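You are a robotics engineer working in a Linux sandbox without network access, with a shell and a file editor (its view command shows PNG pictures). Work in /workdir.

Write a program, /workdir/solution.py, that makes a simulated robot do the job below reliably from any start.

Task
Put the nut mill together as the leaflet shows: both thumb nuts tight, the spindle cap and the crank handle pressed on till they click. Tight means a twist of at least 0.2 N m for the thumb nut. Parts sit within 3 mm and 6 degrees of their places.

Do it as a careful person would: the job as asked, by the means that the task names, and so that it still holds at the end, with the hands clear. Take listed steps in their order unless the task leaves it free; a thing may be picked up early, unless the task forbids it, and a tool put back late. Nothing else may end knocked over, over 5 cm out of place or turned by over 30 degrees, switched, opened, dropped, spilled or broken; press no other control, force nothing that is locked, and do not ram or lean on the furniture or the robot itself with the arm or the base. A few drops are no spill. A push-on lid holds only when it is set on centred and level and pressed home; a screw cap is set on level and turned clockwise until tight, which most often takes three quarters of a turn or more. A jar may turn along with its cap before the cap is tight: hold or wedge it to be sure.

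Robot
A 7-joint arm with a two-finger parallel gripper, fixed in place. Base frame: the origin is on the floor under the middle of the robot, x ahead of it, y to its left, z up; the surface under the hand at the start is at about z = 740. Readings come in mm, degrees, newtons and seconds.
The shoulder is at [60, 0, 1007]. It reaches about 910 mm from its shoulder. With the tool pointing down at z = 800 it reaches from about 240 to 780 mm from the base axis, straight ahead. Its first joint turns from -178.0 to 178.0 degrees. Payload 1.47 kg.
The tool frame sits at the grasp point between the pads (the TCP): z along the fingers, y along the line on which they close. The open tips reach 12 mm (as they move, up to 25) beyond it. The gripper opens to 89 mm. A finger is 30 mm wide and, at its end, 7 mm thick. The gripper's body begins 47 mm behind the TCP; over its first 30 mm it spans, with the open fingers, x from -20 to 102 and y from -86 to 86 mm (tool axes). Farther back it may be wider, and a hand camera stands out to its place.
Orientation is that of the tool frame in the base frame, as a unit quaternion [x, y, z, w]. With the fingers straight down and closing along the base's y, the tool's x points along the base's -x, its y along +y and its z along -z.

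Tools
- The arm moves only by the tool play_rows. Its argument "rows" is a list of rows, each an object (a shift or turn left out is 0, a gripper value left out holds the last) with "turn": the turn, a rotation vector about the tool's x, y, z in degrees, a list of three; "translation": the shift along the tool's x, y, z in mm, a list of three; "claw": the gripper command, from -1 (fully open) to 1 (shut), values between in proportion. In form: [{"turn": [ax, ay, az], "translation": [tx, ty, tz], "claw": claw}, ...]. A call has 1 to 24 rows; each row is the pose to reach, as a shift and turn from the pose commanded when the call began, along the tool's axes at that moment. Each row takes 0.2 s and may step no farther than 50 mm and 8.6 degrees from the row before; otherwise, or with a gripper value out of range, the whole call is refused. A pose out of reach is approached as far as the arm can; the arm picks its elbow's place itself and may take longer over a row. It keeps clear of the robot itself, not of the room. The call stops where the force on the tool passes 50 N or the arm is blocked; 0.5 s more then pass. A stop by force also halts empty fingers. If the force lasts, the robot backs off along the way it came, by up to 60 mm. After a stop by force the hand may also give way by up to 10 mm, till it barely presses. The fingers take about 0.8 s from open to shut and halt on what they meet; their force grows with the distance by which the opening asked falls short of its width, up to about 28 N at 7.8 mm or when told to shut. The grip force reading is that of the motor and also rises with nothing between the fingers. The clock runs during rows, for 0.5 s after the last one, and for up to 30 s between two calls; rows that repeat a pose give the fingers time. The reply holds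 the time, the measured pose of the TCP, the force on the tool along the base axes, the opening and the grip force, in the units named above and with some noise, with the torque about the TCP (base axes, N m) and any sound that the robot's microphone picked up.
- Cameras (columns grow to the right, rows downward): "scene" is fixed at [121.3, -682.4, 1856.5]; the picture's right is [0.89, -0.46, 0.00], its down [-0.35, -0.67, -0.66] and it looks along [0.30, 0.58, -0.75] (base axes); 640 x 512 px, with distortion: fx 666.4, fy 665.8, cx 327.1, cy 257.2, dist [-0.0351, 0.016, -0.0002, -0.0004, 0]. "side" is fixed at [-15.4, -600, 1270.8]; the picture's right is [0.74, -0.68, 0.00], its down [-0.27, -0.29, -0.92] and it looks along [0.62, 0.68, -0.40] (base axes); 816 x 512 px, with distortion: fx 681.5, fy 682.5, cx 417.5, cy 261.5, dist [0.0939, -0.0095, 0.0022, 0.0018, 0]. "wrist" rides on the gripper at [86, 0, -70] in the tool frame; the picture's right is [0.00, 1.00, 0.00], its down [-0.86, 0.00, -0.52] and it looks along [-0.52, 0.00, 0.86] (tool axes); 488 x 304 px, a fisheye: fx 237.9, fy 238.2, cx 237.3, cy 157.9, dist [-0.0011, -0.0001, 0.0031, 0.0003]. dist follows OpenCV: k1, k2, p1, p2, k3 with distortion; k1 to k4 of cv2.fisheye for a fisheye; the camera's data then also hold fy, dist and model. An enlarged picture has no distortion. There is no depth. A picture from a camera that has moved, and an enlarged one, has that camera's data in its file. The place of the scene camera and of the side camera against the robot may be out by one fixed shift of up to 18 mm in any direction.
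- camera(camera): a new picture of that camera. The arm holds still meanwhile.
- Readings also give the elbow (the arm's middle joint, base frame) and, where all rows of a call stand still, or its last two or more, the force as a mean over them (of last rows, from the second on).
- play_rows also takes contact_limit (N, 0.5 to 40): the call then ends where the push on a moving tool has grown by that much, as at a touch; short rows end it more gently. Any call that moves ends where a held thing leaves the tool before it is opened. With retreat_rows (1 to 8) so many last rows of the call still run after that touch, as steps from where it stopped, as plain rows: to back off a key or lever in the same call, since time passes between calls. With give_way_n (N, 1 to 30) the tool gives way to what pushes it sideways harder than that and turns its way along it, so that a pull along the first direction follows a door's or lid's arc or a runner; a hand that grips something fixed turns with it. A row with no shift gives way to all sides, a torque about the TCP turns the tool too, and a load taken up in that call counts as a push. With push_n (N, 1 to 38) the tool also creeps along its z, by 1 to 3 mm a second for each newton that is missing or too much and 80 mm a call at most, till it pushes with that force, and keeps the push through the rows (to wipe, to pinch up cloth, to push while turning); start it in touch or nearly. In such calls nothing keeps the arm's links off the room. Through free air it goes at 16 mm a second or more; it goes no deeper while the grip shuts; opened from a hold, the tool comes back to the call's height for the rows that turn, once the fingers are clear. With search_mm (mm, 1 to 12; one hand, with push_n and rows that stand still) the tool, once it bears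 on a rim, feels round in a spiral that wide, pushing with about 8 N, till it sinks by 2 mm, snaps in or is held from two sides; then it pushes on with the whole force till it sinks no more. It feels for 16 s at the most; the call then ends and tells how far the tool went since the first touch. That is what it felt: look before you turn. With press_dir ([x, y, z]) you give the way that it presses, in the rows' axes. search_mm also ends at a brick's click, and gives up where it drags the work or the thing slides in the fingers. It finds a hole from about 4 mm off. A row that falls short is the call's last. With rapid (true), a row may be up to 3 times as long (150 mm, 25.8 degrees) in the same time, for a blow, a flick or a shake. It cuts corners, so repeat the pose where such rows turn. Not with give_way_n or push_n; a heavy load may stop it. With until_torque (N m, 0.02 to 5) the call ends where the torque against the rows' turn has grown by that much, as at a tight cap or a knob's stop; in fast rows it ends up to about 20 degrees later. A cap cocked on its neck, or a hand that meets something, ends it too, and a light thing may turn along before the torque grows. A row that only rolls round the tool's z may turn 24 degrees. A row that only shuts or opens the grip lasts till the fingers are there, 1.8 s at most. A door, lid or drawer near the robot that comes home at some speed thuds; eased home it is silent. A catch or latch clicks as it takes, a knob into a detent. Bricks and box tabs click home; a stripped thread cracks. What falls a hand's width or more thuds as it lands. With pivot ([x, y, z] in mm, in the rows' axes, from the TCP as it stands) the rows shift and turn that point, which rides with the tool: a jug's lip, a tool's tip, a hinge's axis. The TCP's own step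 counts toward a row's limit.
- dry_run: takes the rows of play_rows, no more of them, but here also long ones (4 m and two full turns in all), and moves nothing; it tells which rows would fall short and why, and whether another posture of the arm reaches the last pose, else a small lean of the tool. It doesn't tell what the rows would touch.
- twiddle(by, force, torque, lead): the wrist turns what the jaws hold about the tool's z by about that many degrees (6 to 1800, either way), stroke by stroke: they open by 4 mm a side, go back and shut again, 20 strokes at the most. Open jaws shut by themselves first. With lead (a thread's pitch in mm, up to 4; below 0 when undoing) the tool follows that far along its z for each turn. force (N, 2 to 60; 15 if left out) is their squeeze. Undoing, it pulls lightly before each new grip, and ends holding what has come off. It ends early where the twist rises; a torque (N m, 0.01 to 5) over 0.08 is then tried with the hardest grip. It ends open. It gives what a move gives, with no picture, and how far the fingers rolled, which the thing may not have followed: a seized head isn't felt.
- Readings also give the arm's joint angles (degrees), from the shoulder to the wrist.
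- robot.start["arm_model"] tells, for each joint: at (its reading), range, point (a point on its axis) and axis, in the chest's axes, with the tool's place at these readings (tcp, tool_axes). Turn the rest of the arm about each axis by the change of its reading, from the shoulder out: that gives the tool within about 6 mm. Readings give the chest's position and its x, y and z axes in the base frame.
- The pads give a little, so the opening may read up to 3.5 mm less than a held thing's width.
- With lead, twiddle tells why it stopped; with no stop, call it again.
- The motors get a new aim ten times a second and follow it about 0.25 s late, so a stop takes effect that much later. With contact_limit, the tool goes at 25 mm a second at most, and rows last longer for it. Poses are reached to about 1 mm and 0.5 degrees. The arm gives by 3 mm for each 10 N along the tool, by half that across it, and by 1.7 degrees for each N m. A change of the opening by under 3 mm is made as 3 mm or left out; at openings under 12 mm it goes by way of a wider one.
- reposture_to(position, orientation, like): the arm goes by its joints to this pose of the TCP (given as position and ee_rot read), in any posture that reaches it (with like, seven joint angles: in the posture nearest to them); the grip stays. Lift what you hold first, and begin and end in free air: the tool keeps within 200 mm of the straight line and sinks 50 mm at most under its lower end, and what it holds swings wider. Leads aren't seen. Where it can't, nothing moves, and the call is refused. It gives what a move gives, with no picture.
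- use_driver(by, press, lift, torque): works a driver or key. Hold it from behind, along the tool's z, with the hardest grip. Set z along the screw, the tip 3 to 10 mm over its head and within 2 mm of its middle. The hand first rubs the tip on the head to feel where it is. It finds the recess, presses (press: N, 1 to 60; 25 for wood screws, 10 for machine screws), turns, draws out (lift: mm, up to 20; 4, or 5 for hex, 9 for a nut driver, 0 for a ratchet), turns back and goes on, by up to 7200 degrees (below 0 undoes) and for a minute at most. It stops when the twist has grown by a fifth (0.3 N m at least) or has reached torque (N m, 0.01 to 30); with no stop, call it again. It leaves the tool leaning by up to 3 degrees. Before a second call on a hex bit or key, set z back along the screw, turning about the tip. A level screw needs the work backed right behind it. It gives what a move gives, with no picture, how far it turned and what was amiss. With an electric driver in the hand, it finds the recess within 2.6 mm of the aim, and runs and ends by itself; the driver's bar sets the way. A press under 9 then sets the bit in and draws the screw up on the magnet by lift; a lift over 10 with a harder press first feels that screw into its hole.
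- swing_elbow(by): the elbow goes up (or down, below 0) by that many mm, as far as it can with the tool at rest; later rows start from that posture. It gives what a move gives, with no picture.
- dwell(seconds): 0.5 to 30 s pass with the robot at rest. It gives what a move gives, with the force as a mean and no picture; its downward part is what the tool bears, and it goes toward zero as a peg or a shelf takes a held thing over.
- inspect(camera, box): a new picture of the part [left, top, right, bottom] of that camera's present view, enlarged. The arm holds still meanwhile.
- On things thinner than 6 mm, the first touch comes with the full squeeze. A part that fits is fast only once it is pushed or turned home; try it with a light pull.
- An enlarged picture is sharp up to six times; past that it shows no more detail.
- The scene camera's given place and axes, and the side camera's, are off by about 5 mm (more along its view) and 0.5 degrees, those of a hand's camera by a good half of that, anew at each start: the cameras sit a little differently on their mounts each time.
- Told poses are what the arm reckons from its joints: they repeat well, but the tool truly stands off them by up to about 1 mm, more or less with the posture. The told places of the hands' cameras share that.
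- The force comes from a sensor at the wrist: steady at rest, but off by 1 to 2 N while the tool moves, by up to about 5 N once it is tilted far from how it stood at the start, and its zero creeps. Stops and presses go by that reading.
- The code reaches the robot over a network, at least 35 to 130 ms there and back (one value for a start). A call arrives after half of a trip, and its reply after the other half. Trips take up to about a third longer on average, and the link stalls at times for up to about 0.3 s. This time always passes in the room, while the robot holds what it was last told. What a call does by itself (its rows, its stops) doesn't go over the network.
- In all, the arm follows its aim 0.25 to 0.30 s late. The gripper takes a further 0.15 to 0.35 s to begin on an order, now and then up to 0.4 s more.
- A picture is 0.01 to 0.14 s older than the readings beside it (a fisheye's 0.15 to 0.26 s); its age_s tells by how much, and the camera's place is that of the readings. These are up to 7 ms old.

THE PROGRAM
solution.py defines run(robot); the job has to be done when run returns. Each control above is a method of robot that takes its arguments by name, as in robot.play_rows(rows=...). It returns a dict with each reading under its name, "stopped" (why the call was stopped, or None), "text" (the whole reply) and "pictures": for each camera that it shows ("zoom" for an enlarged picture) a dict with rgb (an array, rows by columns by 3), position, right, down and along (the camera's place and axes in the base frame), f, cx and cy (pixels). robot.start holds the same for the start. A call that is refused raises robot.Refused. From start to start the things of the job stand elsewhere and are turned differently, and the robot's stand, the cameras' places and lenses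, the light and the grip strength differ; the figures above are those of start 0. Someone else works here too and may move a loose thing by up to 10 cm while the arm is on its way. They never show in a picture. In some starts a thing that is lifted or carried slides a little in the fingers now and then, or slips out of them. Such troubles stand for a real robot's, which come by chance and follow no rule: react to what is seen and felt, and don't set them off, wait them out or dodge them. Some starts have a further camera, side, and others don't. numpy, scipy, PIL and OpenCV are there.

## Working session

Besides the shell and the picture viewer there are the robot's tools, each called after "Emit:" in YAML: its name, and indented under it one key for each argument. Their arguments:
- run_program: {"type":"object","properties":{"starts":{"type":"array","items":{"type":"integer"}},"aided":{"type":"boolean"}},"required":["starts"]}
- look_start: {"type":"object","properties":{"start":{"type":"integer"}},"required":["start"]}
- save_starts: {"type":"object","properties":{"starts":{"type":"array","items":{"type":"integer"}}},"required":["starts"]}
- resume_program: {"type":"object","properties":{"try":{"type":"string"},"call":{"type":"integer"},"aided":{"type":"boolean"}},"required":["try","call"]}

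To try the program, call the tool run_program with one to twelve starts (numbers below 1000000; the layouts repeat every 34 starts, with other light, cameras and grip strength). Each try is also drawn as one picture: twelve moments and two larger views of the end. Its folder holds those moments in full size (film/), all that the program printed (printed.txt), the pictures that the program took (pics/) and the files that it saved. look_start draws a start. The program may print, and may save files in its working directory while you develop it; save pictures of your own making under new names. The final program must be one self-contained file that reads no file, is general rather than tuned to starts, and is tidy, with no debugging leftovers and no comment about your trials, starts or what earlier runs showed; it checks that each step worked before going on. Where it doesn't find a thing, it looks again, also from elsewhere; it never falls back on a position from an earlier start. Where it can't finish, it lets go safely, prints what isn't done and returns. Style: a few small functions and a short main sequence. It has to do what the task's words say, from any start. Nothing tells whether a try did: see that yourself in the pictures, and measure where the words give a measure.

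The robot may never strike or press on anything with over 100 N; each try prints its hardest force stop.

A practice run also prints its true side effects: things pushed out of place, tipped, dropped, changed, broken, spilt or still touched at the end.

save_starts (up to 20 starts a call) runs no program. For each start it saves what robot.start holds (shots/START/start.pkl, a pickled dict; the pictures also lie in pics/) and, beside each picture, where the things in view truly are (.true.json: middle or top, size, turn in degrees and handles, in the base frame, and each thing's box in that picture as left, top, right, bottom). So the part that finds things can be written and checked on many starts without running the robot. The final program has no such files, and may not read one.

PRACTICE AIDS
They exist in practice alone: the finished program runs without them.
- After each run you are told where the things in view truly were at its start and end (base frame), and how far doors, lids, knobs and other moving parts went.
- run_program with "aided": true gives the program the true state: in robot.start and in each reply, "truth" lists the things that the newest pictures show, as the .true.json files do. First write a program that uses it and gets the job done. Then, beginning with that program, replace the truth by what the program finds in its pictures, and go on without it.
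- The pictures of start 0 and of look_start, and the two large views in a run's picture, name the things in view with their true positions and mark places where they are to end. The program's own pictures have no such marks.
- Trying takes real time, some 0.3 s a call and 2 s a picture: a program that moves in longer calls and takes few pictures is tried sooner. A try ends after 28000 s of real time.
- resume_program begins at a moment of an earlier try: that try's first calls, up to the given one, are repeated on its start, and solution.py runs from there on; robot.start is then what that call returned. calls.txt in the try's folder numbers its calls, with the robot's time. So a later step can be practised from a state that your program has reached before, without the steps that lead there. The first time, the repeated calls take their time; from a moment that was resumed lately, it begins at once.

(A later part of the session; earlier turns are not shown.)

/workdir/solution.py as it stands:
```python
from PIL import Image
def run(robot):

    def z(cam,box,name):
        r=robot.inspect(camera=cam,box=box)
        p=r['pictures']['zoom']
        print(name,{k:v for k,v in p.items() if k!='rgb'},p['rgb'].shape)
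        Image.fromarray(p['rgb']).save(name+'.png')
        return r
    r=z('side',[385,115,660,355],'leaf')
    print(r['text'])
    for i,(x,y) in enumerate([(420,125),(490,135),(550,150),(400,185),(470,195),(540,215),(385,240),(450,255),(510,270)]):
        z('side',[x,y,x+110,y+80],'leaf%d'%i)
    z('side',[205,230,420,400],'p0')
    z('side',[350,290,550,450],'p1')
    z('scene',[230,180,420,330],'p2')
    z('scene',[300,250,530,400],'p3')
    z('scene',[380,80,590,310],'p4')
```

View /tmp/leafA.png

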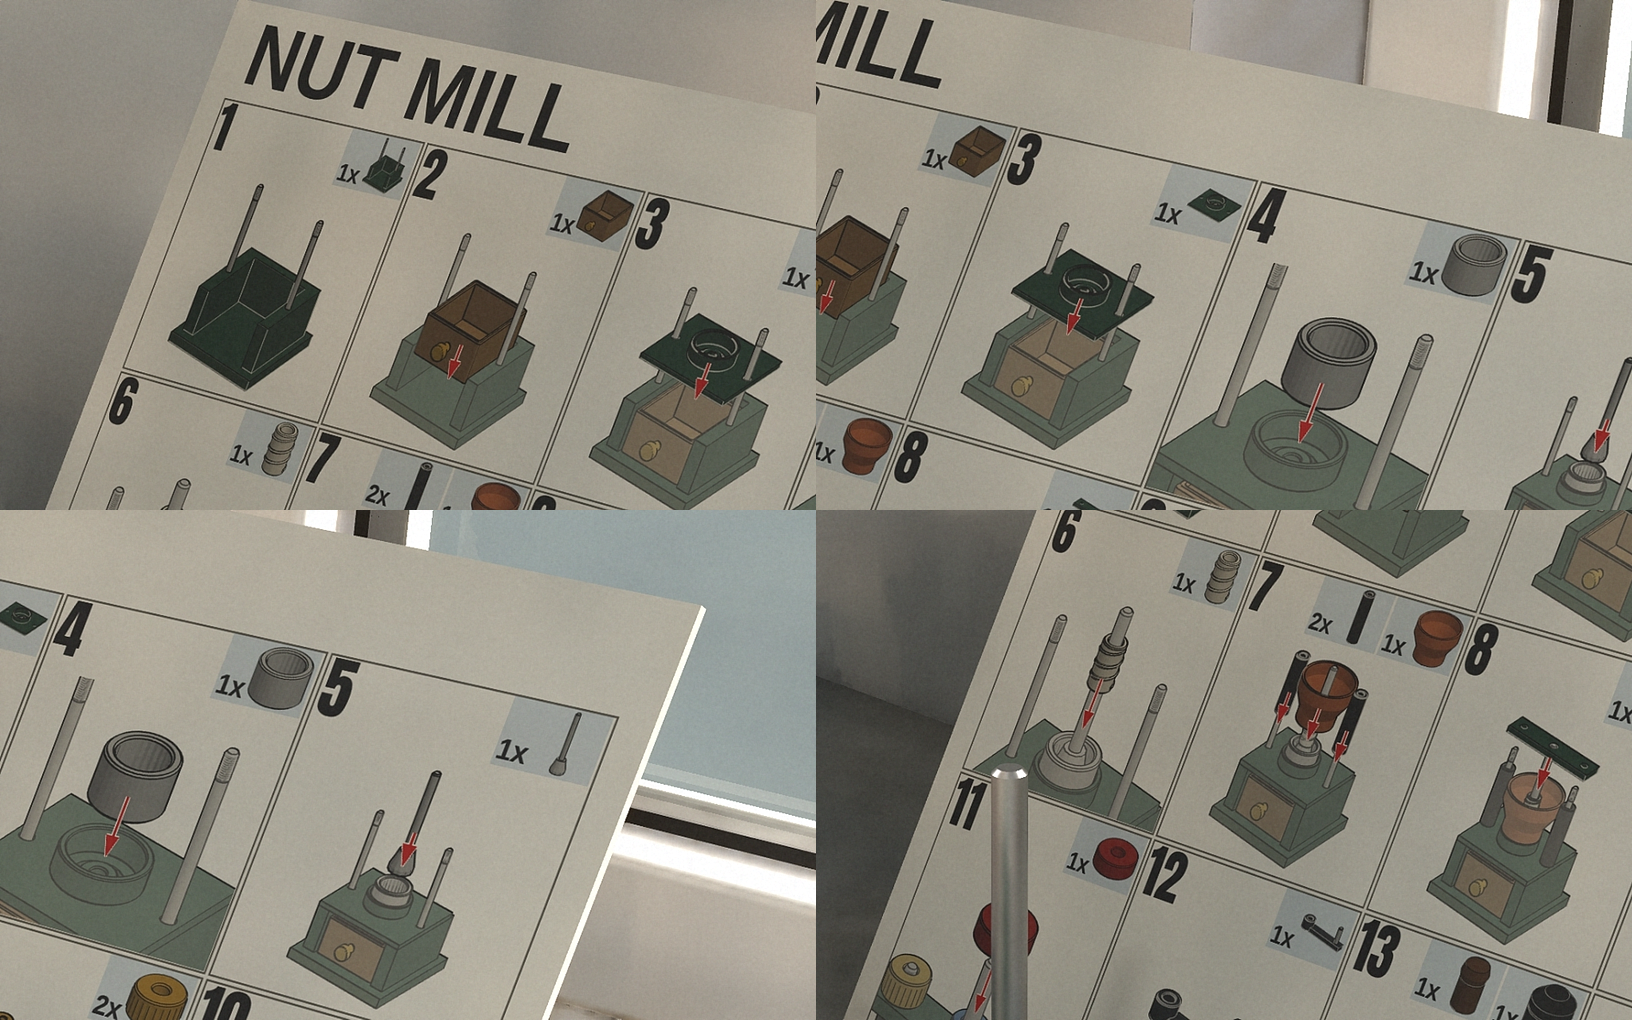

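View /tmp/leafB.png

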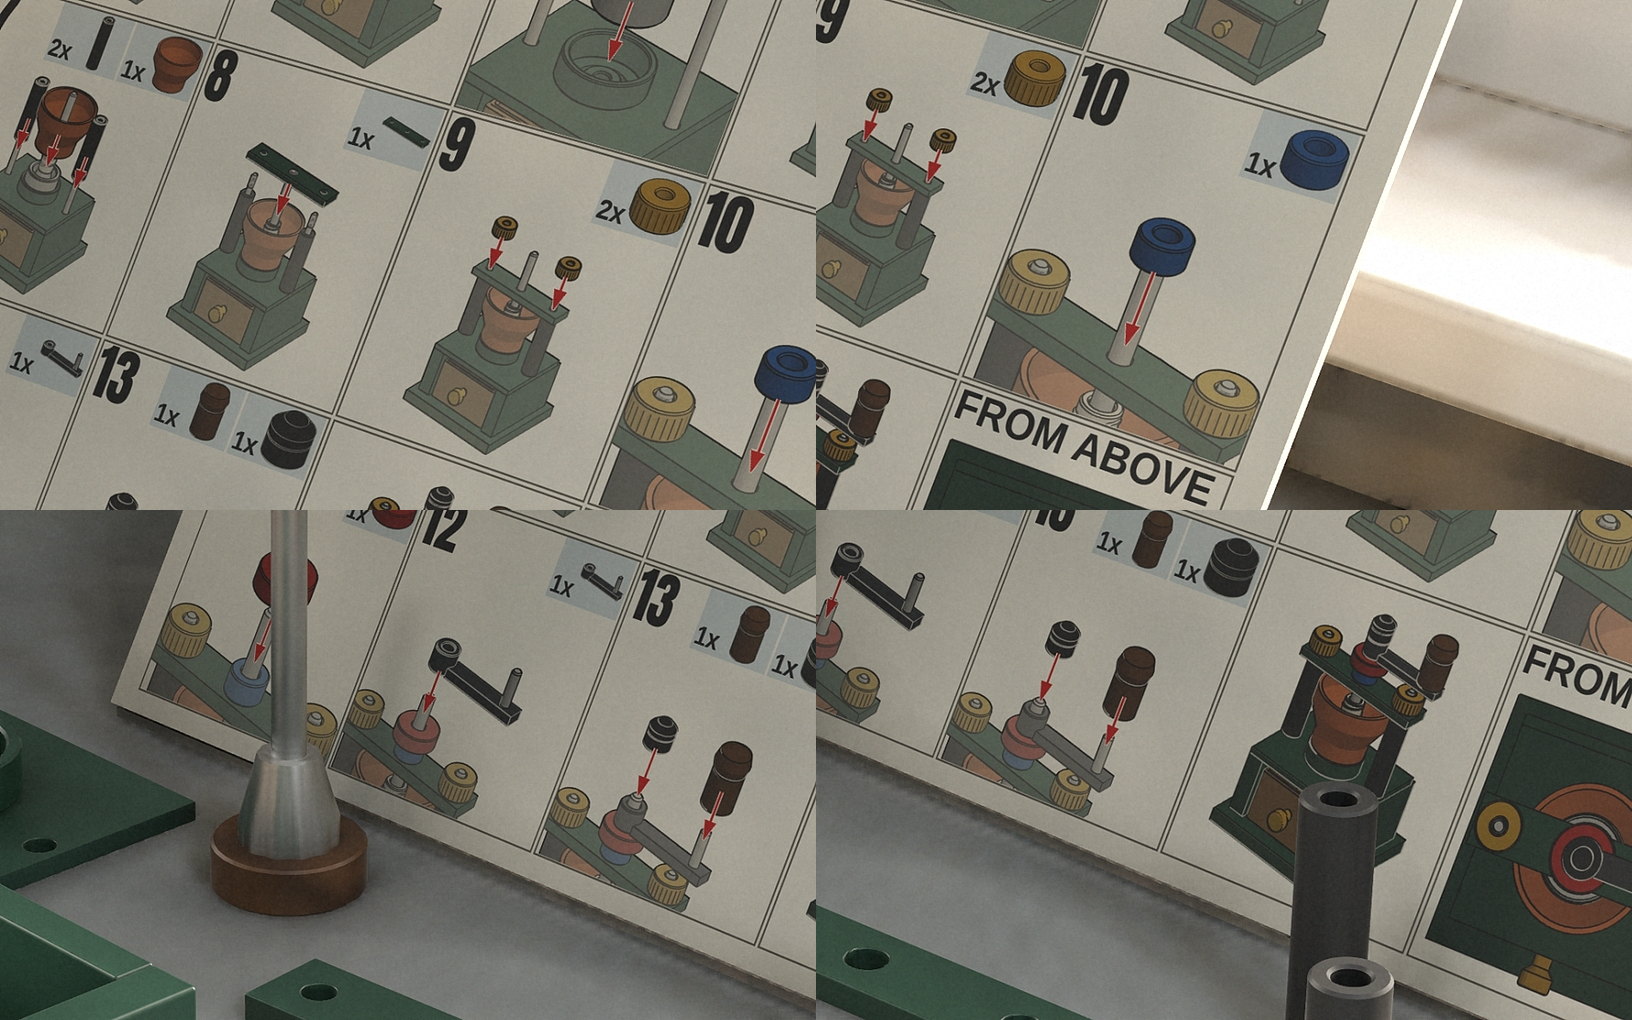

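View /tmp/leafC.png

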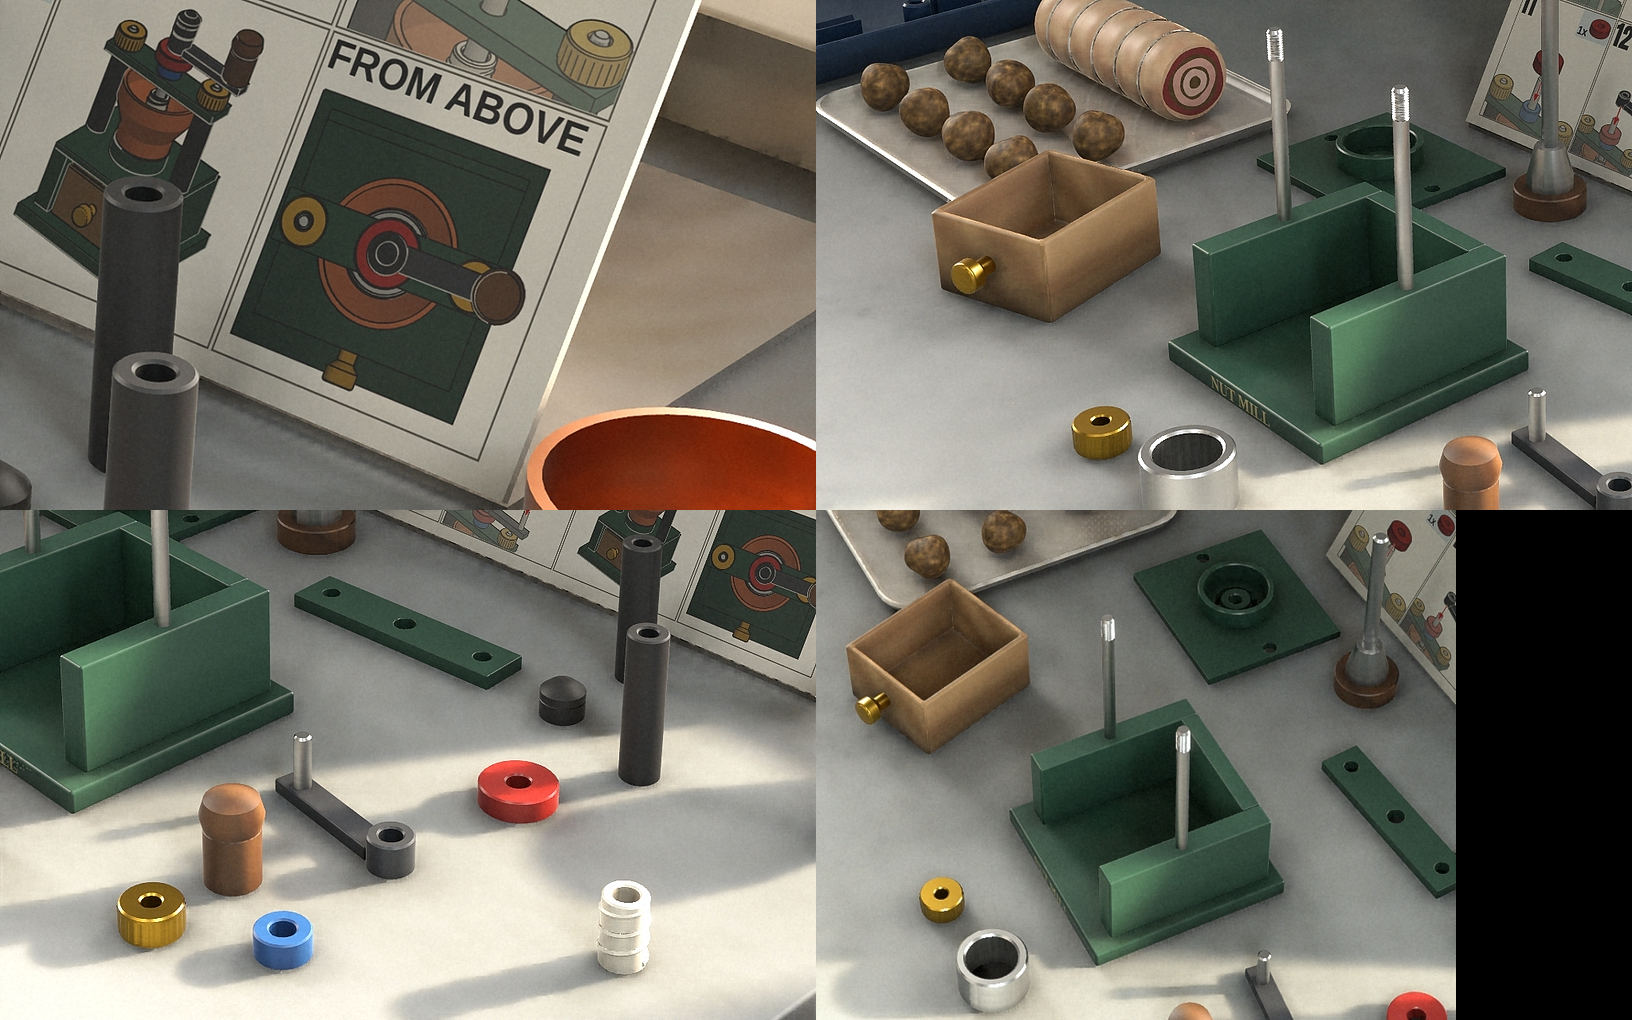

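```bash
cd /workdir; python3 - <<'E'
from PIL import Image
import pickle, json, glob
for n,ids in (('A',range(1,7)),('B',range(7,13)),('C',range(13,17))):
    im=Image.new('RGB',(1920,1024))
    for k,i in enumerate(ids): im.paste(Image.open(f'shots/{i}/pics/000_scene.png'),((k%3)*640,(k//3)*512))
    im.save(f'/tmp/s{n}.png')
for i in range(17):
    s=pickle.load(open(f'shots/{i}/start.pkl','rb'))
    print(i,s['position'],s['ee_rot'],s['chest position'],{c:(p['rgb'].shape,p['position'].tolist(),p['f']) for c,p in s['pictures'].items()})
E
```

```text
0 [437.1, 307.0, 1033.8] [0.001, 1.0, 0.001, 0.0] [0.0, -0.0, 1006.9] {'scene': ((512, 640, 3), [121.3, -682.4, 1856.5], 666.4), 'wrist': ((304, 488, 3), [352.2, 305.3, 1103.5], 237.9), 'side': ((512, 816, 3), [-15.4, -600.0, 1270.8], 681.5)}
1 [391.6, -1.7, 1048.3] [-0.001, 1.0, 0.0, 0.0] [0.1, -0.0, 1006.8] {'scene': ((512, 640, 3), [317.4, 494.3, 1614.6], 524.8), 'wrist': ((304, 488, 3), [304.6, -0.1, 1118.0], 237.9), 'side': ((512, 816, 3), [296.9, -697.1, 1263.2], 681.5)}
2 [467.8, -209.1, 1084.0] [-0.001, 1.0, 0.0, 0.0] [0.1, 0.0, 1007.1] {'scene': ((512, 640, 3), [307.6, 819.5, 1339.6], 526.5), 'wrist': ((304, 488, 3), [381.5, -207.4, 1153.9], 237.9), 'side': ((512, 816, 3), [43.0, -620.2, 1098.2], 681.5)}
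3 [407.7, 344.7, 1057.7] [0.0, 1.0, 0.0, 0.0] [0.1, -0.1, 1007.0] {'scene': ((512, 640, 3), [-37.2, -643.9, 1810.4], 666.4), 'wrist': ((304, 488, 3), [319.7, 344.0, 1127.4], 237.9), 'side': ((512, 816, 3), [-313.3, 902.6, 1409.5], 681.5)}
4 [407.1, 46.8, 1080.6] [0.0, 1.0, 0.0, 0.0] [0.2, 0.0, 1006.9] {'scene': ((512, 640, 3), [116.2, -638.3, 1929.6], 666.4), 'wrist': ((304, 488, 3), [322.4, 46.4, 1150.5], 237.9), 'side': ((512, 816, 3), [24.3, -728.4, 1160.1], 681.5)}
5 [373.5, 118.1, 1092.0] [0.0, 1.0, 0.0, 0.0] [0.2, -0.1, 1007.0] {'scene': ((512, 640, 3), [197.9, -554.7, 1589.2], 607.8), 'wrist': ((304, 488, 3), [288.9, 118.0, 1161.9], 237.9), 'side': ((512, 816, 3), [103.9, 680.5, 1272.9], 681.5)}
6 [406.7, 53.8, 1059.6] [0.0, 1.0, 0.0, 0.001] [-0.0, 0.1, 1007.0] {'scene': ((512, 640, 3), [354.1, -590.5, 1530.9], 586.9), 'wrist': ((304, 488, 3), [321.1, 52.7, 1129.4], 237.9), 'side': ((512, 816, 3), [124.6, -1121.3, 1113.0], 681.5)}
7 [408.3, 26.4, 1034.9] [-0.001, 1.0, 0.0, 0.0] [0.0, -0.0, 1006.8] {'scene': ((512, 640, 3), [-255.0, 809.5, 1548.0], 666.4), 'wrist': ((304, 488, 3), [321.0, 25.3, 1104.8], 237.9), 'side': ((512, 816, 3), [177.9, 864.3, 1090.7], 681.5)}
8 [409.5, -92.4, 1043.1] [-0.001, 1.0, 0.0, 0.0] [0.2, -0.0, 1006.9] {'scene': ((512, 640, 3), [657.6, 457.4, 1524.5], 577.5), 'wrist': ((304, 488, 3), [324.7, -92.1, 1112.8], 237.9), 'side': ((512, 816, 3), [-276.8, -226.4, 1180.0], 681.5)}
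9 [481.2, -12.7, 1007.8] [-0.001, 1.0, 0.0, 0.0] [-0.1, -0.1, 1007.0] {'scene': ((512, 640, 3), [373.3, 773.2, 1422.7], 538.9), 'wrist': ((304, 488, 3), [396.0, -12.4, 1077.4], 237.9), 'side': ((512, 816, 3), [118.5, -958.5, 1106.0], 681.5)}
10 [312.8, -311.9, 1066.6] [0.002, 1.0, 0.0, 0.001] [0.2, -0.0, 1007.2] {'scene': ((512, 640, 3), [91.1, 610.4, 1450.9], 571.5), 'wrist': ((304, 488, 3), [225.9, -313.3, 1136.2], 237.9), 'side': ((512, 816, 3), [326.4, -804.1, 1157.8], 681.5)}
11 [510.6, -51.0, 1009.4] [-0.003, 1.0, 0.0, 0.001] [0.1, 0.1, 1007.1] {'scene': ((512, 640, 3), [258.1, 612.4, 1588.7], 552.2), 'wrist': ((304, 488, 3), [424.7, -53.5, 1078.8], 237.9), 'side': ((512, 816, 3), [355.5, -660.2, 1064.1], 681.5)}
12 [447.7, 58.0, 1071.2] [-0.001, 1.0, 0.0, 0.0] [0.0, -0.1, 1006.9] {'scene': ((512, 640, 3), [6.9, 965.8, 1686.5], 666.4), 'wrist': ((304, 488, 3), [363.1, 57.4, 1141.0], 237.9), 'side': ((512, 816, 3), [57.5, -558.2, 1215.1], 681.5)}
13 [438.0, 13.0, 1034.3] [0.0, 1.0, 0.0, 0.0] [-0.0, 0.1, 1007.0] {'scene': ((512, 640, 3), [-119.7, 600.5, 1414.3], 666.4), 'wrist': ((304, 488, 3), [349.8, 13.7, 1104.3], 237.9), 'side': ((512, 816, 3), [-345.3, -791.1, 1292.0], 681.5)}
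14 [372.4, 121.1, 1100.3] [-0.001, 1.0, 0.0, 0.001] [0.0, 0.0, 1007.1] {'scene': ((512, 640, 3), [191.6, -869.2, 1652.9], 666.4), 'wrist': ((304, 488, 3), [284.8, 121.5, 1170.1], 237.9), 'side': ((512, 816, 3), [319.9, 786.4, 1222.3], 681.5)}
15 [289.2, 275.7, 1046.2] [-0.001, 1.0, 0.0, 0.0] [0.2, 0.1, 1007.1] {'scene': ((512, 640, 3), [145.0, -457.1, 1394.5], 564.7), 'wrist': ((304, 488, 3), [201.6, 275.1, 1116.0], 237.9), 'side': ((512, 816, 3), [72.5, 1057.4, 1372.2], 681.5)}
16 [391.1, -24.4, 1085.8] [0.0, 1.0, 0.001, 0.0] [0.1, -0.0, 1007.0] {'scene': ((512, 640, 3), [307.0, 492.1, 1583.8], 560.3), 'wrist': ((304, 488, 3), [305.0, -26.2, 1155.8], 237.9), 'side': ((512, 816, 3), [-89.0, -597.6, 1096.3], 681.5)}
```

View /tmp/sA.png

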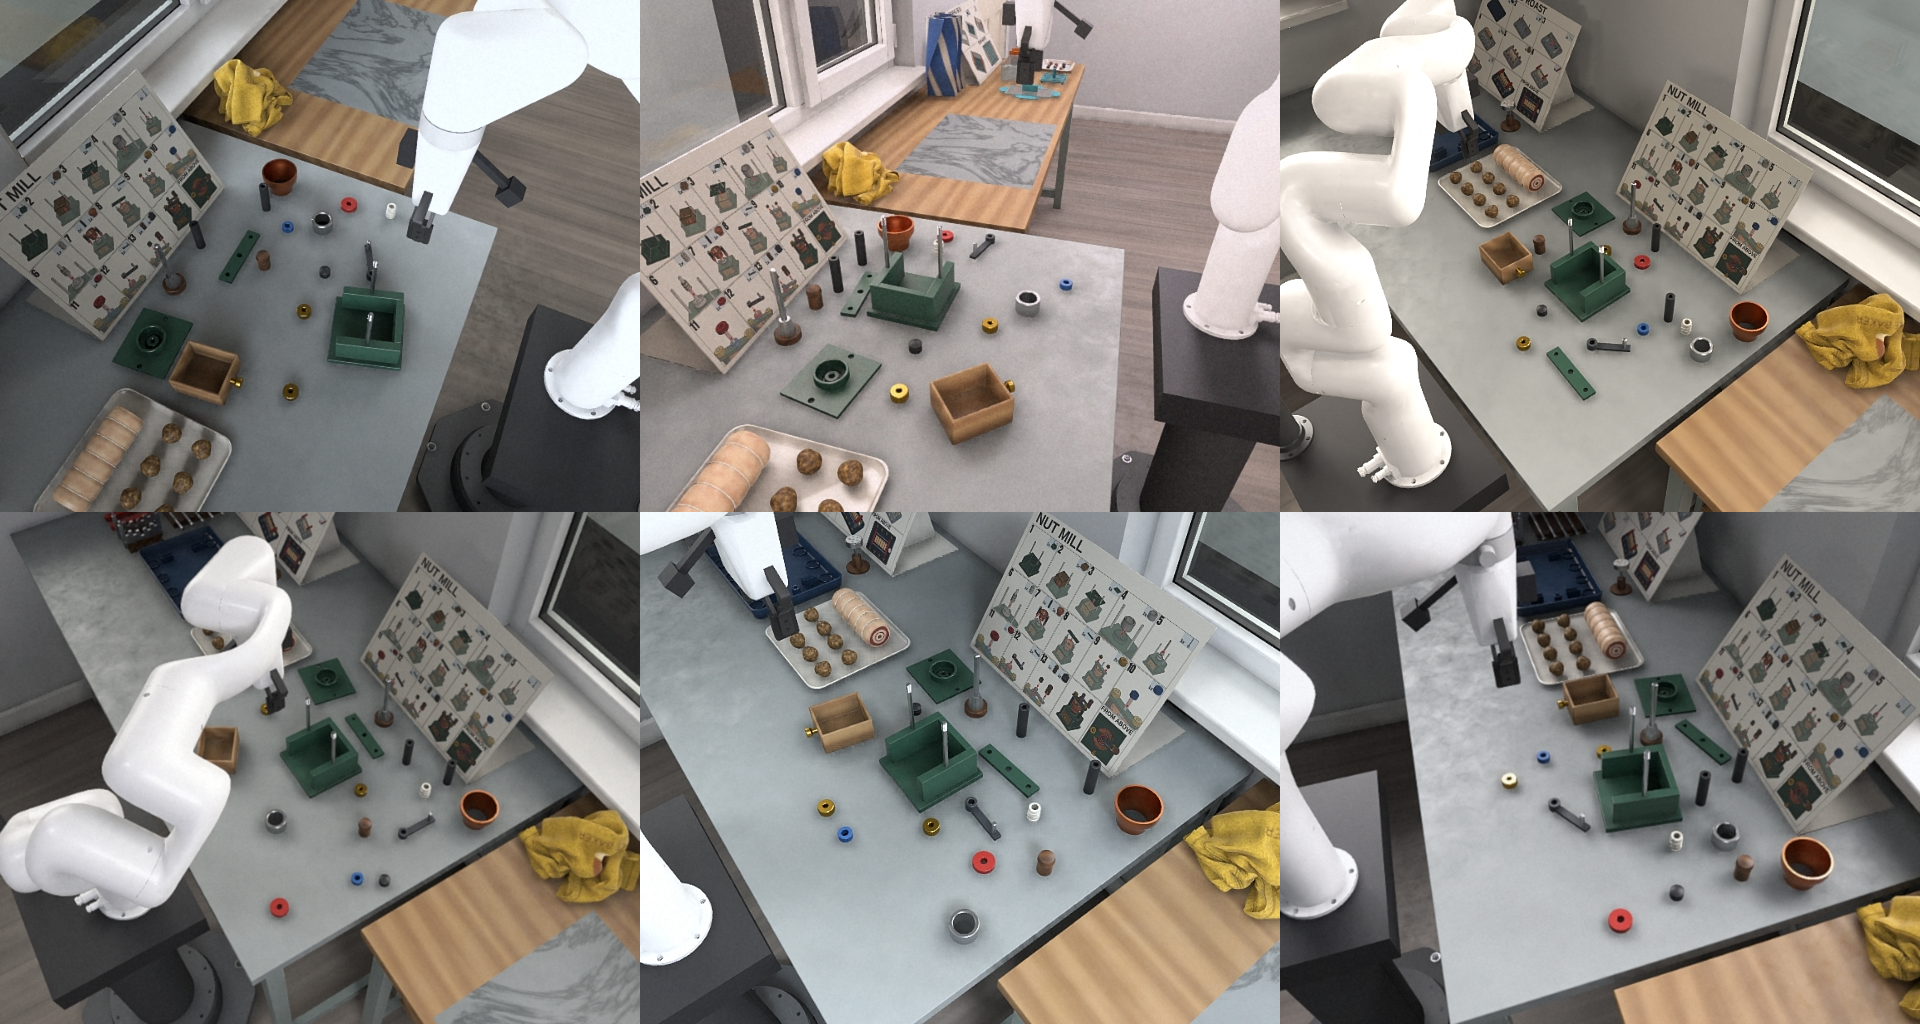

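View /tmp/sB.png

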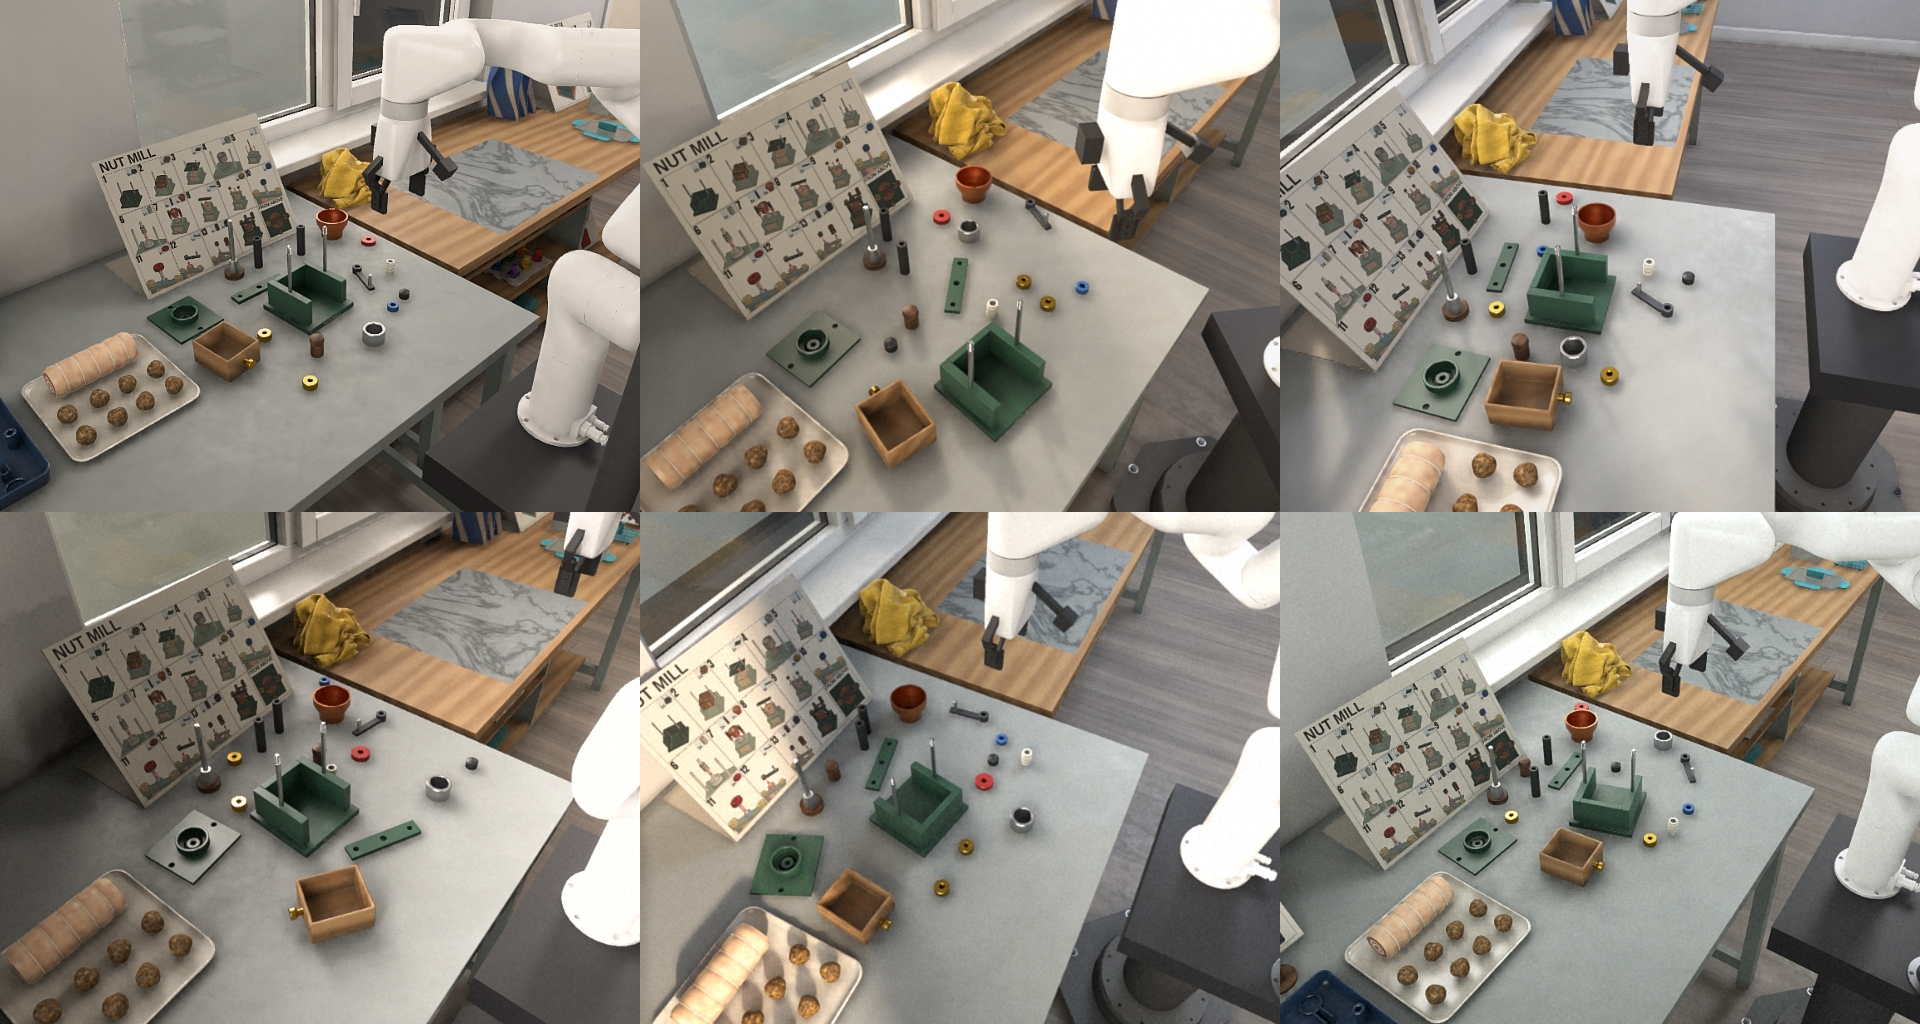

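```bash
cd /workdir; python3 - <<'E'
import json, glob, collections
T=collections.defaultdict(list)
for i in range(17):
    seen={}
    for f in glob.glob(f'shots/{i}/pics/*.true.json'):
        for t in json.load(open(f))['things']:
            seen[(t['name'],tuple(t['centre']))]=t
    for t in seen.values(): T[t['name']].append((i,t))
for n,l in T.items():
    print(n, set(tuple(t['size']) for i,t in l), set(tuple(t['foot_top_z']) for i,t in l), set(t['tilt'] for i,t in l), set(k for i,t in l for k in t))
    print('   ',' '.join(f"{i}:({t['centre'][0]:.0f},{t['centre'][1]:.0f},{t['yaw']:.0f})" for i,t in l))
E
```

```text
nut mill base {(132.0, 132.0, 170.0)} {(740.0, 910.0)} {0} {'foot_top_z', 'centre', 'name', 'box', 'tilt', 'size', 'yaw'}
    0:(516,129,-91) 1:(438,68,107) 2:(596,113,-2) 3:(530,110,-90) 4:(530,60,-90) 5:(533,9,-91) 6:(593,10,-97) 7:(574,91,-86) 8:(564,-27,-141) 9:(577,153,-89) 10:(527,128,-94) 11:(574,161,80) 12:(564,126,18) 13:(520,136,-86) 14:(598,68,169) 15:(610,61,1) 16:(527,-4,-89)
meal cup {(80.0, 114.0, 48.0)} {(740.0, 788.0)} {0} {'foot_top_z', 'centre', 'name', 'box', 'tilt', 'size', 'yaw'}
    0:(450,320,-72) 1:(648,264,-82) 2:(424,324,-49) 3:(437,267,-2) 4:(345,183,-33) 5:(446,181,-101) 6:(575,258,-91) 7:(544,309,-83) 8:(720,20,29) 9:(575,365,-85) 10:(376,256,145) 11:(558,373,-95) 12:(528,289,-83) 13:(433,301,-12) 14:(616,276,-87) 15:(495,331,-88) 16:(515,210,-90)
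mill deck {(116.0, 104.0, 21.0)} {(740.0, 761.0)} {0} {'foot_top_z', 'centre', 'name', 'box', 'tilt', 'size', 'yaw'}
    0:(675,301,-90) 1:(785,252,-83) 2:(651,329,-99) 3:(669,300,-92) 4:(664,256,-100) 5:(686,188,-93) 6:(738,246,-98) 7:(712,298,3) 8:(847,-137,-133) 9:(723,357,-93) 10:(626,289,-84) 11:(726,355,115) 12:(721,353,-93) 13:(659,325,-177) 14:(786,242,-87) 15:(730,316,-94) 16:(648,208,-91)
burr ring {(44.0, 44.0, 28.0)} {(740.0, 768.0)} {0} {'foot_top_z', 'centre', 'name', 'box', 'tilt', 'size', 'yaw'}
    0:(389,82,-139) 1:(619,-122,4) 2:(395,78,-85) 3:(598,-164,-146) 4:(374,-23,45) 5:(406,-264,-150) 6:(700,-121,103) 7:(411,70,-34) 8:(561,-372,1) 9:(541,270,-109) 10:(376,-56,106) 11:(396,93,157) 12:(583,-129,156) 13:(566,8,-77) 14:(810,-247,-57) 15:(666,-131,-167) 16:(496,117,40)
burr spindle {(29.0, 29.0, 132.0)} {(747.0, 879.0)} {0} {'foot_top_z', 'centre', 'name', 'box', 'tilt', 'size', 'yaw'}
    0:(718,194,-88) 1:(819,133,-87) 2:(767,263,-92) 3:(726,189,-87) 4:(715,89,-90) 5:(683,77,-89) 6:(668,135,-127) 7:(775,130,-83) 8:(746,-322,-121) 9:(764,222,-94) 10:(711,176,-79) 11:(761,236,-91) 12:(781,225,-90) 13:(703,214,-90) 14:(834,92,-90) 15:(784,184,-90) 16:(706,67,-80)
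feed auger {(19.0, 19.0, 32.0)} {(740.0, 772.0)} {0} {'foot_top_z', 'centre', 'name', 'box', 'tilt', 'size', 'yaw'}
    0:(547,-166,-84) 1:(501,-212,-140) 2:(603,-46,71) 3:(613,-106,172) 4:(677,-121,55) 5:(613,-173,90) 6:(619,-107,-162) 7:(546,-126,-168) 8:(544,-172,172) 9:(458,57,-109) 10:(545,31,-8) 11:(446,-45,58) 12:(423,108,-127) 13:(389,37,-121) 14:(489,18,-71) 15:(584,-40,-121) 16:(582,-117,93)
copper hopper {(76.0, 76.0, 52.0)} {(740.0, 792.0)} {0} {'foot_top_z', 'centre', 'name', 'box', 'tilt', 'size', 'yaw'}
    0:(736,-177,-127) 1:(751,-184,-86) 2:(700,-56,12) 3:(706,-184,20) 4:(731,-224,-127) 5:(741,-276,-38) 6:(784,-219,-150) 7:(756,-149,-76) 8:(537,-495,3) 9:(578,-32,116) 10:(661,-120,-100) 11:(719,-53,116) 12:(760,-53,-96) 13:(668,-138,180) 14:(625,-171,101) 15:(758,-89,95) 16:(637,-198,87)
spacer sleeve {(19.0, 18.0, 74.0)} {(740.0, 814.0)} {0} {'foot_top_z', 'centre', 'name', 'box', 'tilt', 'size', 'yaw'}
    0:(658,-84,-66) 0:(726,-26,-116) 1:(826,28,-99) 1:(751,-116,-84) 2:(746,122,-107) 2:(741,29,-85) 3:(722,105,-89) 3:(607,-60,-95) 4:(692,-33,-78) 4:(736,-121,-71) 5:(714,-21,-88) 5:(726,-187,-110) 6:(779,-6,-72) 6:(696,-34,-73) 7:(766,69,-77) 7:(741,-36,-119) 8:(721,-385,-132) 8:(690,-292,-151) 9:(778,121,-74) 9:(690,-50,-57) 10:(702,46,-77) 10:(714,-17,-111) 11:(754,70,-106) 11:(773,32,-90) 12:(720,171,-86) 12:(765,71,-118) 13:(710,28,-108) 13:(709,-55,-89) 14:(738,-81,-94) 14:(746,-136,-83) 15:(777,32,-70) 15:(684,-51,-113) 16:(689,-86,-80) 16:(728,-96,-86)
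mill bridge {(128.0, 28.0, 8.0)} {(740.0, 748.0)} {0} {'foot_top_z', 'centre', 'name', 'box', 'tilt', 'size', 'yaw'}
    0:(673,80,-85) 1:(738,19,93) 2:(700,124,-85) 3:(372,-39,-93) 4:(651,73,-93) 5:(640,-74,-86) 6:(758,98,-71) 7:(693,125,-91) 8:(599,-245,-103) 9:(725,99,-84) 10:(390,93,64) 11:(698,92,-76) 12:(711,72,-81) 13:(653,43,99) 14:(750,43,-57) 15:(710,70,-90) 16:(634,-1,-90)
blue thrust collar {(24.0, 24.0, 12.0)} {(740.0, 752.0)} {0} {'foot_top_z', 'centre', 'name', 'box', 'tilt', 'size', 'yaw'}
    0:(452,-71,178) 1:(684,-87,-73) 2:(337,-9,-167) 3:(547,-51,-154) 4:(449,-212,92) 5:(346,-22,-27) 6:(461,149,-179) 7:(452,-31,-114) 8:(375,-209,112) 9:(665,45,60) 10:(746,-203,-143) 11:(512,-72,75) 12:(426,37,-114) 13:(405,108,132) 14:(345,-117,-142) 15:(418,-188,137) 16:(376,-238,-77)
red setting ring {(36.0, 36.0, 11.0)} {(740.0, 751.0)} {0} {'foot_top_z', 'centre', 'name', 'box', 'tilt', 'size', 'yaw'}
    0:(602,-61,143) 1:(592,-197,-143) 2:(610,-110,109) 3:(669,90,-141) 4:(291,-185,-60) 5:(495,-194,-91) 6:(491,-207,-174) 7:(668,-186,114) 8:(610,-429,24) 9:(673,-130,-37) 10:(542,-55,49) 11:(498,41,-43) 12:(826,-143,-27) 13:(459,-32,-135) 14:(510,-106,36) 15:(381,-42,-29) 16:(500,-215,-94)
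mill crank {(86.0, 21.0, 33.0)} {(740.0, 773.0)} {0} {'foot_top_z', 'centre', 'name', 'box', 'tilt', 'size', 'yaw'}
    0:(530,-25,83) 1:(494,-79,-61) 2:(522,-93,75) 3:(467,-38,-44) 4:(614,-178,-1) 5:(543,-128,-92) 6:(470,5,-57) 7:(567,-63,160) 8:(414,-414,108) 9:(439,129,-31) 10:(580,-140,80) 11:(605,-108,7) 12:(489,-80,132) 13:(284,-77,-154) 14:(532,-219,106) 15:(471,145,127) 16:(387,-55,-13)
thumb nut {(27.0, 26.0, 14.0)} {(740.0, 754.0)} {0} {'foot_top_z', 'centre', 'name', 'box', 'tilt', 'size', 'yaw'}
    0:(424,-23,171) 0:(385,150,12) 1:(513,229,50) 1:(563,79,-73) 2:(448,147,-44) 2:(541,331,12) 3:(340,73,-170) 3:(628,167,-3) 4:(500,250,-51) 4:(565,-46,149) 5:(465,-92,168) 5:(346,41,-115) 6:(390,110,11) 6:(571,125,152) 7:(399,244,81) 7:(558,219,171) 8:(445,-179,-26) 8:(477,-234,-116) 9:(477,297,-60) 9:(695,207,37) 10:(630,180,-110) 10:(719,102,167) 11:(463,186,3) 11:(465,275,34) 12:(445,159,70) 12:(714,259,152) 13:(518,301,60) 13:(705,152,-45) 14:(452,142,18) 14:(595,187,-100) 15:(372,180,41) 15:(562,175,66) 16:(696,-24,8) 16:(406,245,172)
spindle cap {(22.0, 22.0, 18.0)} {(740.0, 758.0)} {0} {'foot_top_z', 'centre', 'name', 'box', 'tilt', 'size', 'yaw'}
    0:(673,-25,26) 1:(565,-17,170) 2:(552,231,58) 3:(417,118,-139) 4:(491,-243,-22) 5:(588,141,-6) 6:(587,-190,-35) 7:(464,-80,164) 8:(720,-122,-22) 9:(385,60,-19) 10:(362,-156,5) 11:(505,-14,-169) 12:(625,6,44) 13:(646,-64,99) 14:(713,-244,90) 15:(632,173,-69) 16:(723,-191,147)
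```

```bash
mkdir -p /workdir/dev; cd /workdir; cat > dev/lib0.py <<'E'
import numpy as np, time, pickle
from PIL import Image
from scipy.spatial.transform import Rotation as Rot
np.set_printoptions(precision=2, suppress=True, linewidth=200)
def down(yaw=0., lean=0.):
    R0=np.array([[-1,0,0],[0,1,0],[0,0,-1.]])
    return Rot.from_euler('z',yaw,degrees=True).as_matrix()@Rot.from_euler('y',-lean,degrees=True).as_matrix()@R0
class Arm:
    def __init__(s,robot):
        s.r=robot; s.take(robot.start); s.cp=s.p.copy(); s.cR=s.R.copy()
    def take(s,r):
        s.last=r; s.p=np.array(r['position']); s.R=Rot.from_quat(r['ee_rot']).as_matrix(); return r
    def go(s,p=None,R=None,claw=None,step=45,hold=0,**kw):
        p=s.cp if p is None else np.array(p,float); R=s.cR if R is None else R
        while True:
            t=s.cR.T@(p-s.cp); w=Rot.from_matrix(s.cR.T@R).as_rotvec(degrees=True)
            n=max(1,int(np.ceil(max(np.linalg.norm(t)/step,np.linalg.norm(w)/8))))
            m=min(n,24-hold)
            rows=[dict(translation=(t*k/n).tolist(),turn=(w*k/n).tolist()) for k in range(1,m+1)]
            if m==n: rows+=[dict(rows[-1]) for _ in range(hold)]
            if claw is not None:
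                for q in rows: q['claw']=claw
            r=s.take(s.r.play_rows(rows=rows,**kw))
            s.cp=s.cp+s.cR@t*m/n; s.cR=s.cR@Rot.from_rotvec(w*m/n,degrees=True).as_matrix()
            if r['stopped']: s.cp=s.p.copy(); s.cR=s.R.copy(); return r
            if m==n: return r
    def err(s): return s.p-s.cp, Rot.from_matrix(s.R@s.cR.T).as_rotvec(degrees=True)
E
cat dev/lib0.py > solution.py; cat >> solution.py <<'E'
def run(robot):
    a=Arm(robot)
    t0=time.time()
    r=a.go([516,129,1000],down(0)); print(time.time()-t0, r.keys(), r['pictures'].keys(), a.err()); print(r['text'])
    t0=time.time(); r=robot.camera(camera='wrist'); print(time.time()-t0, r.keys()); print(r['text'])
    t0=time.time(); r=robot.inspect(camera='wrist',box=[180,100,300,200]); print(time.time()-t0, r.keys(), {k:v for k,v in r['pictures']['zoom'].items() if k!='rgb'}, r['pictures']['zoom']['rgb'].shape); print(r['text'])
    t0=time.time(); r=robot.inspect(camera='wrist',box=[0,0,100,60]); print(time.time()-t0, r.keys(), {k:v for k,v in r['pictures']['zoom'].items() if k!='rgb'}, r['pictures']['zoom']['rgb'].shape)
    t0=time.time(); r=robot.inspect(camera='wrist',box=[60,40,420,270]); print(time.time()-t0, r.keys(), {k:v for k,v in r['pictures']['zoom'].items() if k!='rgb'}, r['pictures']['zoom']['rgb'].shape)
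    t0=time.time(); r=a.take(robot.dwell(seconds=0.5)); print(time.time()-t0, a.err()); print(r['text'])
    for d in ([0.3,0,0],[0.3,0,0],[0,0.5,0],[0,0,-1],[-2,0,0],[0,-30,0],[100,0,0],[0,-200,0],[-200,0,0]):
        t0=time.time(); r=a.go(a.cp+d); print(d, round(time.time()-t0,2), r['t'], a.err(), r['contact_force']); 
        r=a.take(robot.dwell(seconds=0.5)); print('   ',a.err(), r['contact_force'])
    for c in (-0.5,0,0.5,0.8,1):
        r=a.go(claw=c); print(c,r['gripper_width'],r['gripper_force'],r['t'])
        robot.camera(camera='wrist')
    print(robot.dry_run(rows=[dict(translation=[-500,0,200])])['text'])
E
```

```text
(no output)
```

Emit:
run_program:
  starts: [0]

```text
start 0: the program ran to its end; ended at 31 s after 35 calls; force stops 0; side effects: none; picture: runs/004_start0/film.png
truly, at the start (base frame, mm): nut mill base middle [516.0, 129.0, 825.0], turned -91.0 degrees; meal cup middle [450.0, 320.0, 764.0], turned -72.0 degrees; mill deck middle [675.0, 301.0, 750.0], turned -90.0 degrees; burr ring middle [389.0, 82.0, 754.0], turned -139.0 degrees; burr spindle middle [718.0, 194.0, 813.0], turned -88.0 degrees; feed auger middle [547.0, -166.0, 756.0], turned -84.0 degrees; copper hopper middle [736.0, -177.0, 766.0], turned -127.0 degrees; spacer sleeve middle [658.0, -84.0, 777.0], turned -66.0 degrees; spacer sleeve middle [726.0, -26.0, 777.0], turned -116.0 degrees; mill bridge middle [673.0, 80.0, 744.0], turned -85.0 degrees; blue thrust collar middle [452.0, -71.0, 746.0], turned 178.0 degrees; red setting ring middle [602.0, -61.0, 745.0], turned 143.0 degrees; mill crank middle [530.0, -25.0, 756.0], turned 83.0 degrees; thumb nut middle [424.0, -23.0, 747.0], turned 171.0 degrees; thumb nut middle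 [385.0, 150.0, 747.0], turned 12.0 degrees; spindle cap middle [673.0, -25.0, 749.0], turned 26.0 degrees
truly, at the end (base frame, mm): nut mill base middle [516.0, 129.0, 825.0], turned -91.0 degrees; meal cup middle [450.0, 320.0, 764.0], turned -72.0 degrees; mill deck middle [675.0, 301.0, 750.0], turned -90.0 degrees; burr ring middle [389.0, 82.0, 754.0], turned -139.0 degrees; burr spindle middle [718.0, 194.0, 813.0], turned -88.0 degrees; feed auger middle [547.0, -166.0, 756.0], turned -84.0 degrees; copper hopper middle [736.0, -177.0, 766.0], turned -127.0 degrees; spacer sleeve middle [658.0, -84.0, 777.0], turned -66.0 degrees; spacer sleeve middle [726.0, -26.0, 777.0], turned -116.0 degrees; mill bridge middle [673.0, 80.0, 744.0], turned -85.0 degrees; blue thrust collar middle [452.0, -71.0, 746.0], turned 178.0 degrees; red setting ring middle [602.0, -61.0, 745.0], turned 143.0 degrees; mill crank middle [530.0, -25.0, 756.0], turned 83.0 degrees; thumb nut middle [424.0, -23.0, 747.0], turned 171.0 degrees; thumb nut middle [385.0, 150.0, 747.0], turned 12.0 degrees; spindle cap middle [673.0, -25.0, 749.0], turned 26.0 degrees
']) {'position': array([ 430.9,  127.2, 1070.2]), 'right': array([0., 1., 0.]), 'down': array([ 0.86, -0.  ,  0.52]), 'along': array([ 0.52, -0.  , -0.86]), 'f': 229.7, 'cx': 238.0, 'cy': 248.7, 'age_s': 0.225} (488, 488, 3)
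0.38255834579467773 (array([ 0.2, -0.2,  0.3]), array([ 0.  , -0.11, -0.11]))
t: 3.1
position: [516.2, 128.8, 1000.3]
ee_rot: [0.001, 1.0, 0.0, 0.001]
contact_force: [0.2, 0.0, 0.0]
mean force: [0.21, 0.02, 0.01]
torque: [0.01, 0.04, 0.0]
gripper_width: 88.9
gripper_force: 0.0
joint angles: [24.5, -0.4, -8.8, 111.9, 0.0, 68.5, -164.1]
elbow: [108.9, 12.9, 1300.1]
chest position: [0.0, -0.0, 1006.9]
chest axes: [[1.0, 0.0, 0.0], [0.0, 1.0, 0.0], [0.0, 0.0, 1.0]]
[0.3, 0, 0] 0.33 3.9 (array([-0.1, -0.2,  0.3]), array([ 0.  , -0.11, -0.11])) [0.1, -0.2, 0.0]
    (array([-0.1, -0.2,  0.3]), array([ 0.  , -0.11, -0.11])) [0.2, 0.0, -0.3]
[0.3, 0, 0] 0.67 5.8 (array([0.6, 0.2, 0.2]), array([ 0.  , -0.  , -0.11])) [0.0, -0.3, 0.3]
    (array([0.6, 0.2, 0.5]), array([ 0.  , -0.11, -0.11])) [0.2, -0.2, 0.2]
[0, 0.5, 0] 0.33 7.8 (array([ 0.6, -0.3,  0.4]), array([ 0.  , -0.11, -0.11])) [0.0, -0.1, 0.0]
    (array([ 0.6, -0.2,  0.4]), array([ 0.  , -0.11, -0.11])) [0.1, -0.4, 0.1]
[0, 0, -1] 0.34 9.7 (array([-0.1,  0.2,  0.5]), array([ 0.  , -0.11, -0.11])) [-0.1, -0.1, 0.0]
    (array([-0.1,  0.1,  0.5]), array([ 0.  , -0.11, -0.11])) [0.3, -0.1, -0.1]
[-2, 0, 0] 0.73 11.6 (array([ 0.6, -0.4,  0.6]), array([ 0.  , -0.11, -0.11])) [0.0, -0.1, 0.3]
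    (array([ 0.6, -0.4,  0.5]), array([ 0.  , -0.11, -0.11])) [-0.1, -0.3, 0.3]
[0, -30, 0] 0.34 13.5 (array([-0.2,  0.3,  0.3]), array([ 0.11, -0.11, -0.  ])) [-0.1, 0.3, 0.2]
    (array([0. , 0.2, 0.4]), array([ 0.  , -0.11, -0.11])) [-0.1, -0.1, 0.1]
[100, 0, 0] 0.47 15.8 (array([0.7, 0. , 0.3]), array([ 0.  ,  0.11, -0.11])) [0.2, 0.2, 0.0]
    (array([0. , 0.1, 0.3]), array([ 0.  , -0.11, -0.11])) [-0.1, -0.2, 0.0]
[0, -200, 0] 0.91 19.3 (array([0.6, 1.6, 0.1]), array([ 0.  , -0.  , -0.11])) [0.2, -0.2, -0.1]
    (array([0.6, 1.5, 0.3]), array([ 0.  , -0.  , -0.11])) [0.0, -0.1, 0.2]
[-200, 0, 0] 0.88 22.8 (array([ 0.7, -0.5,  0. ]), array([ 0.  , -0.  , -0.11])) [0.0, 0.1, 0.2]
    (array([ 0.7, -0.4,  0. ]), array([ 0.  , -0.  , -0.11])) [-0.1, 0.0, 0.2]
-0.5 66.8 0.1 25.1
0 44.1 0.1 26.4
0.5 22.0 0.1 28.0
0.8 8.0 0.1 29.3
1 0.0 22.4 30.4
would fall short: row 1 (row 1: joint 7 at its end (1 is at the shoulder); short by 159.0 mm and 0.0 degrees; no clear posture reaches the last pose from here)
```

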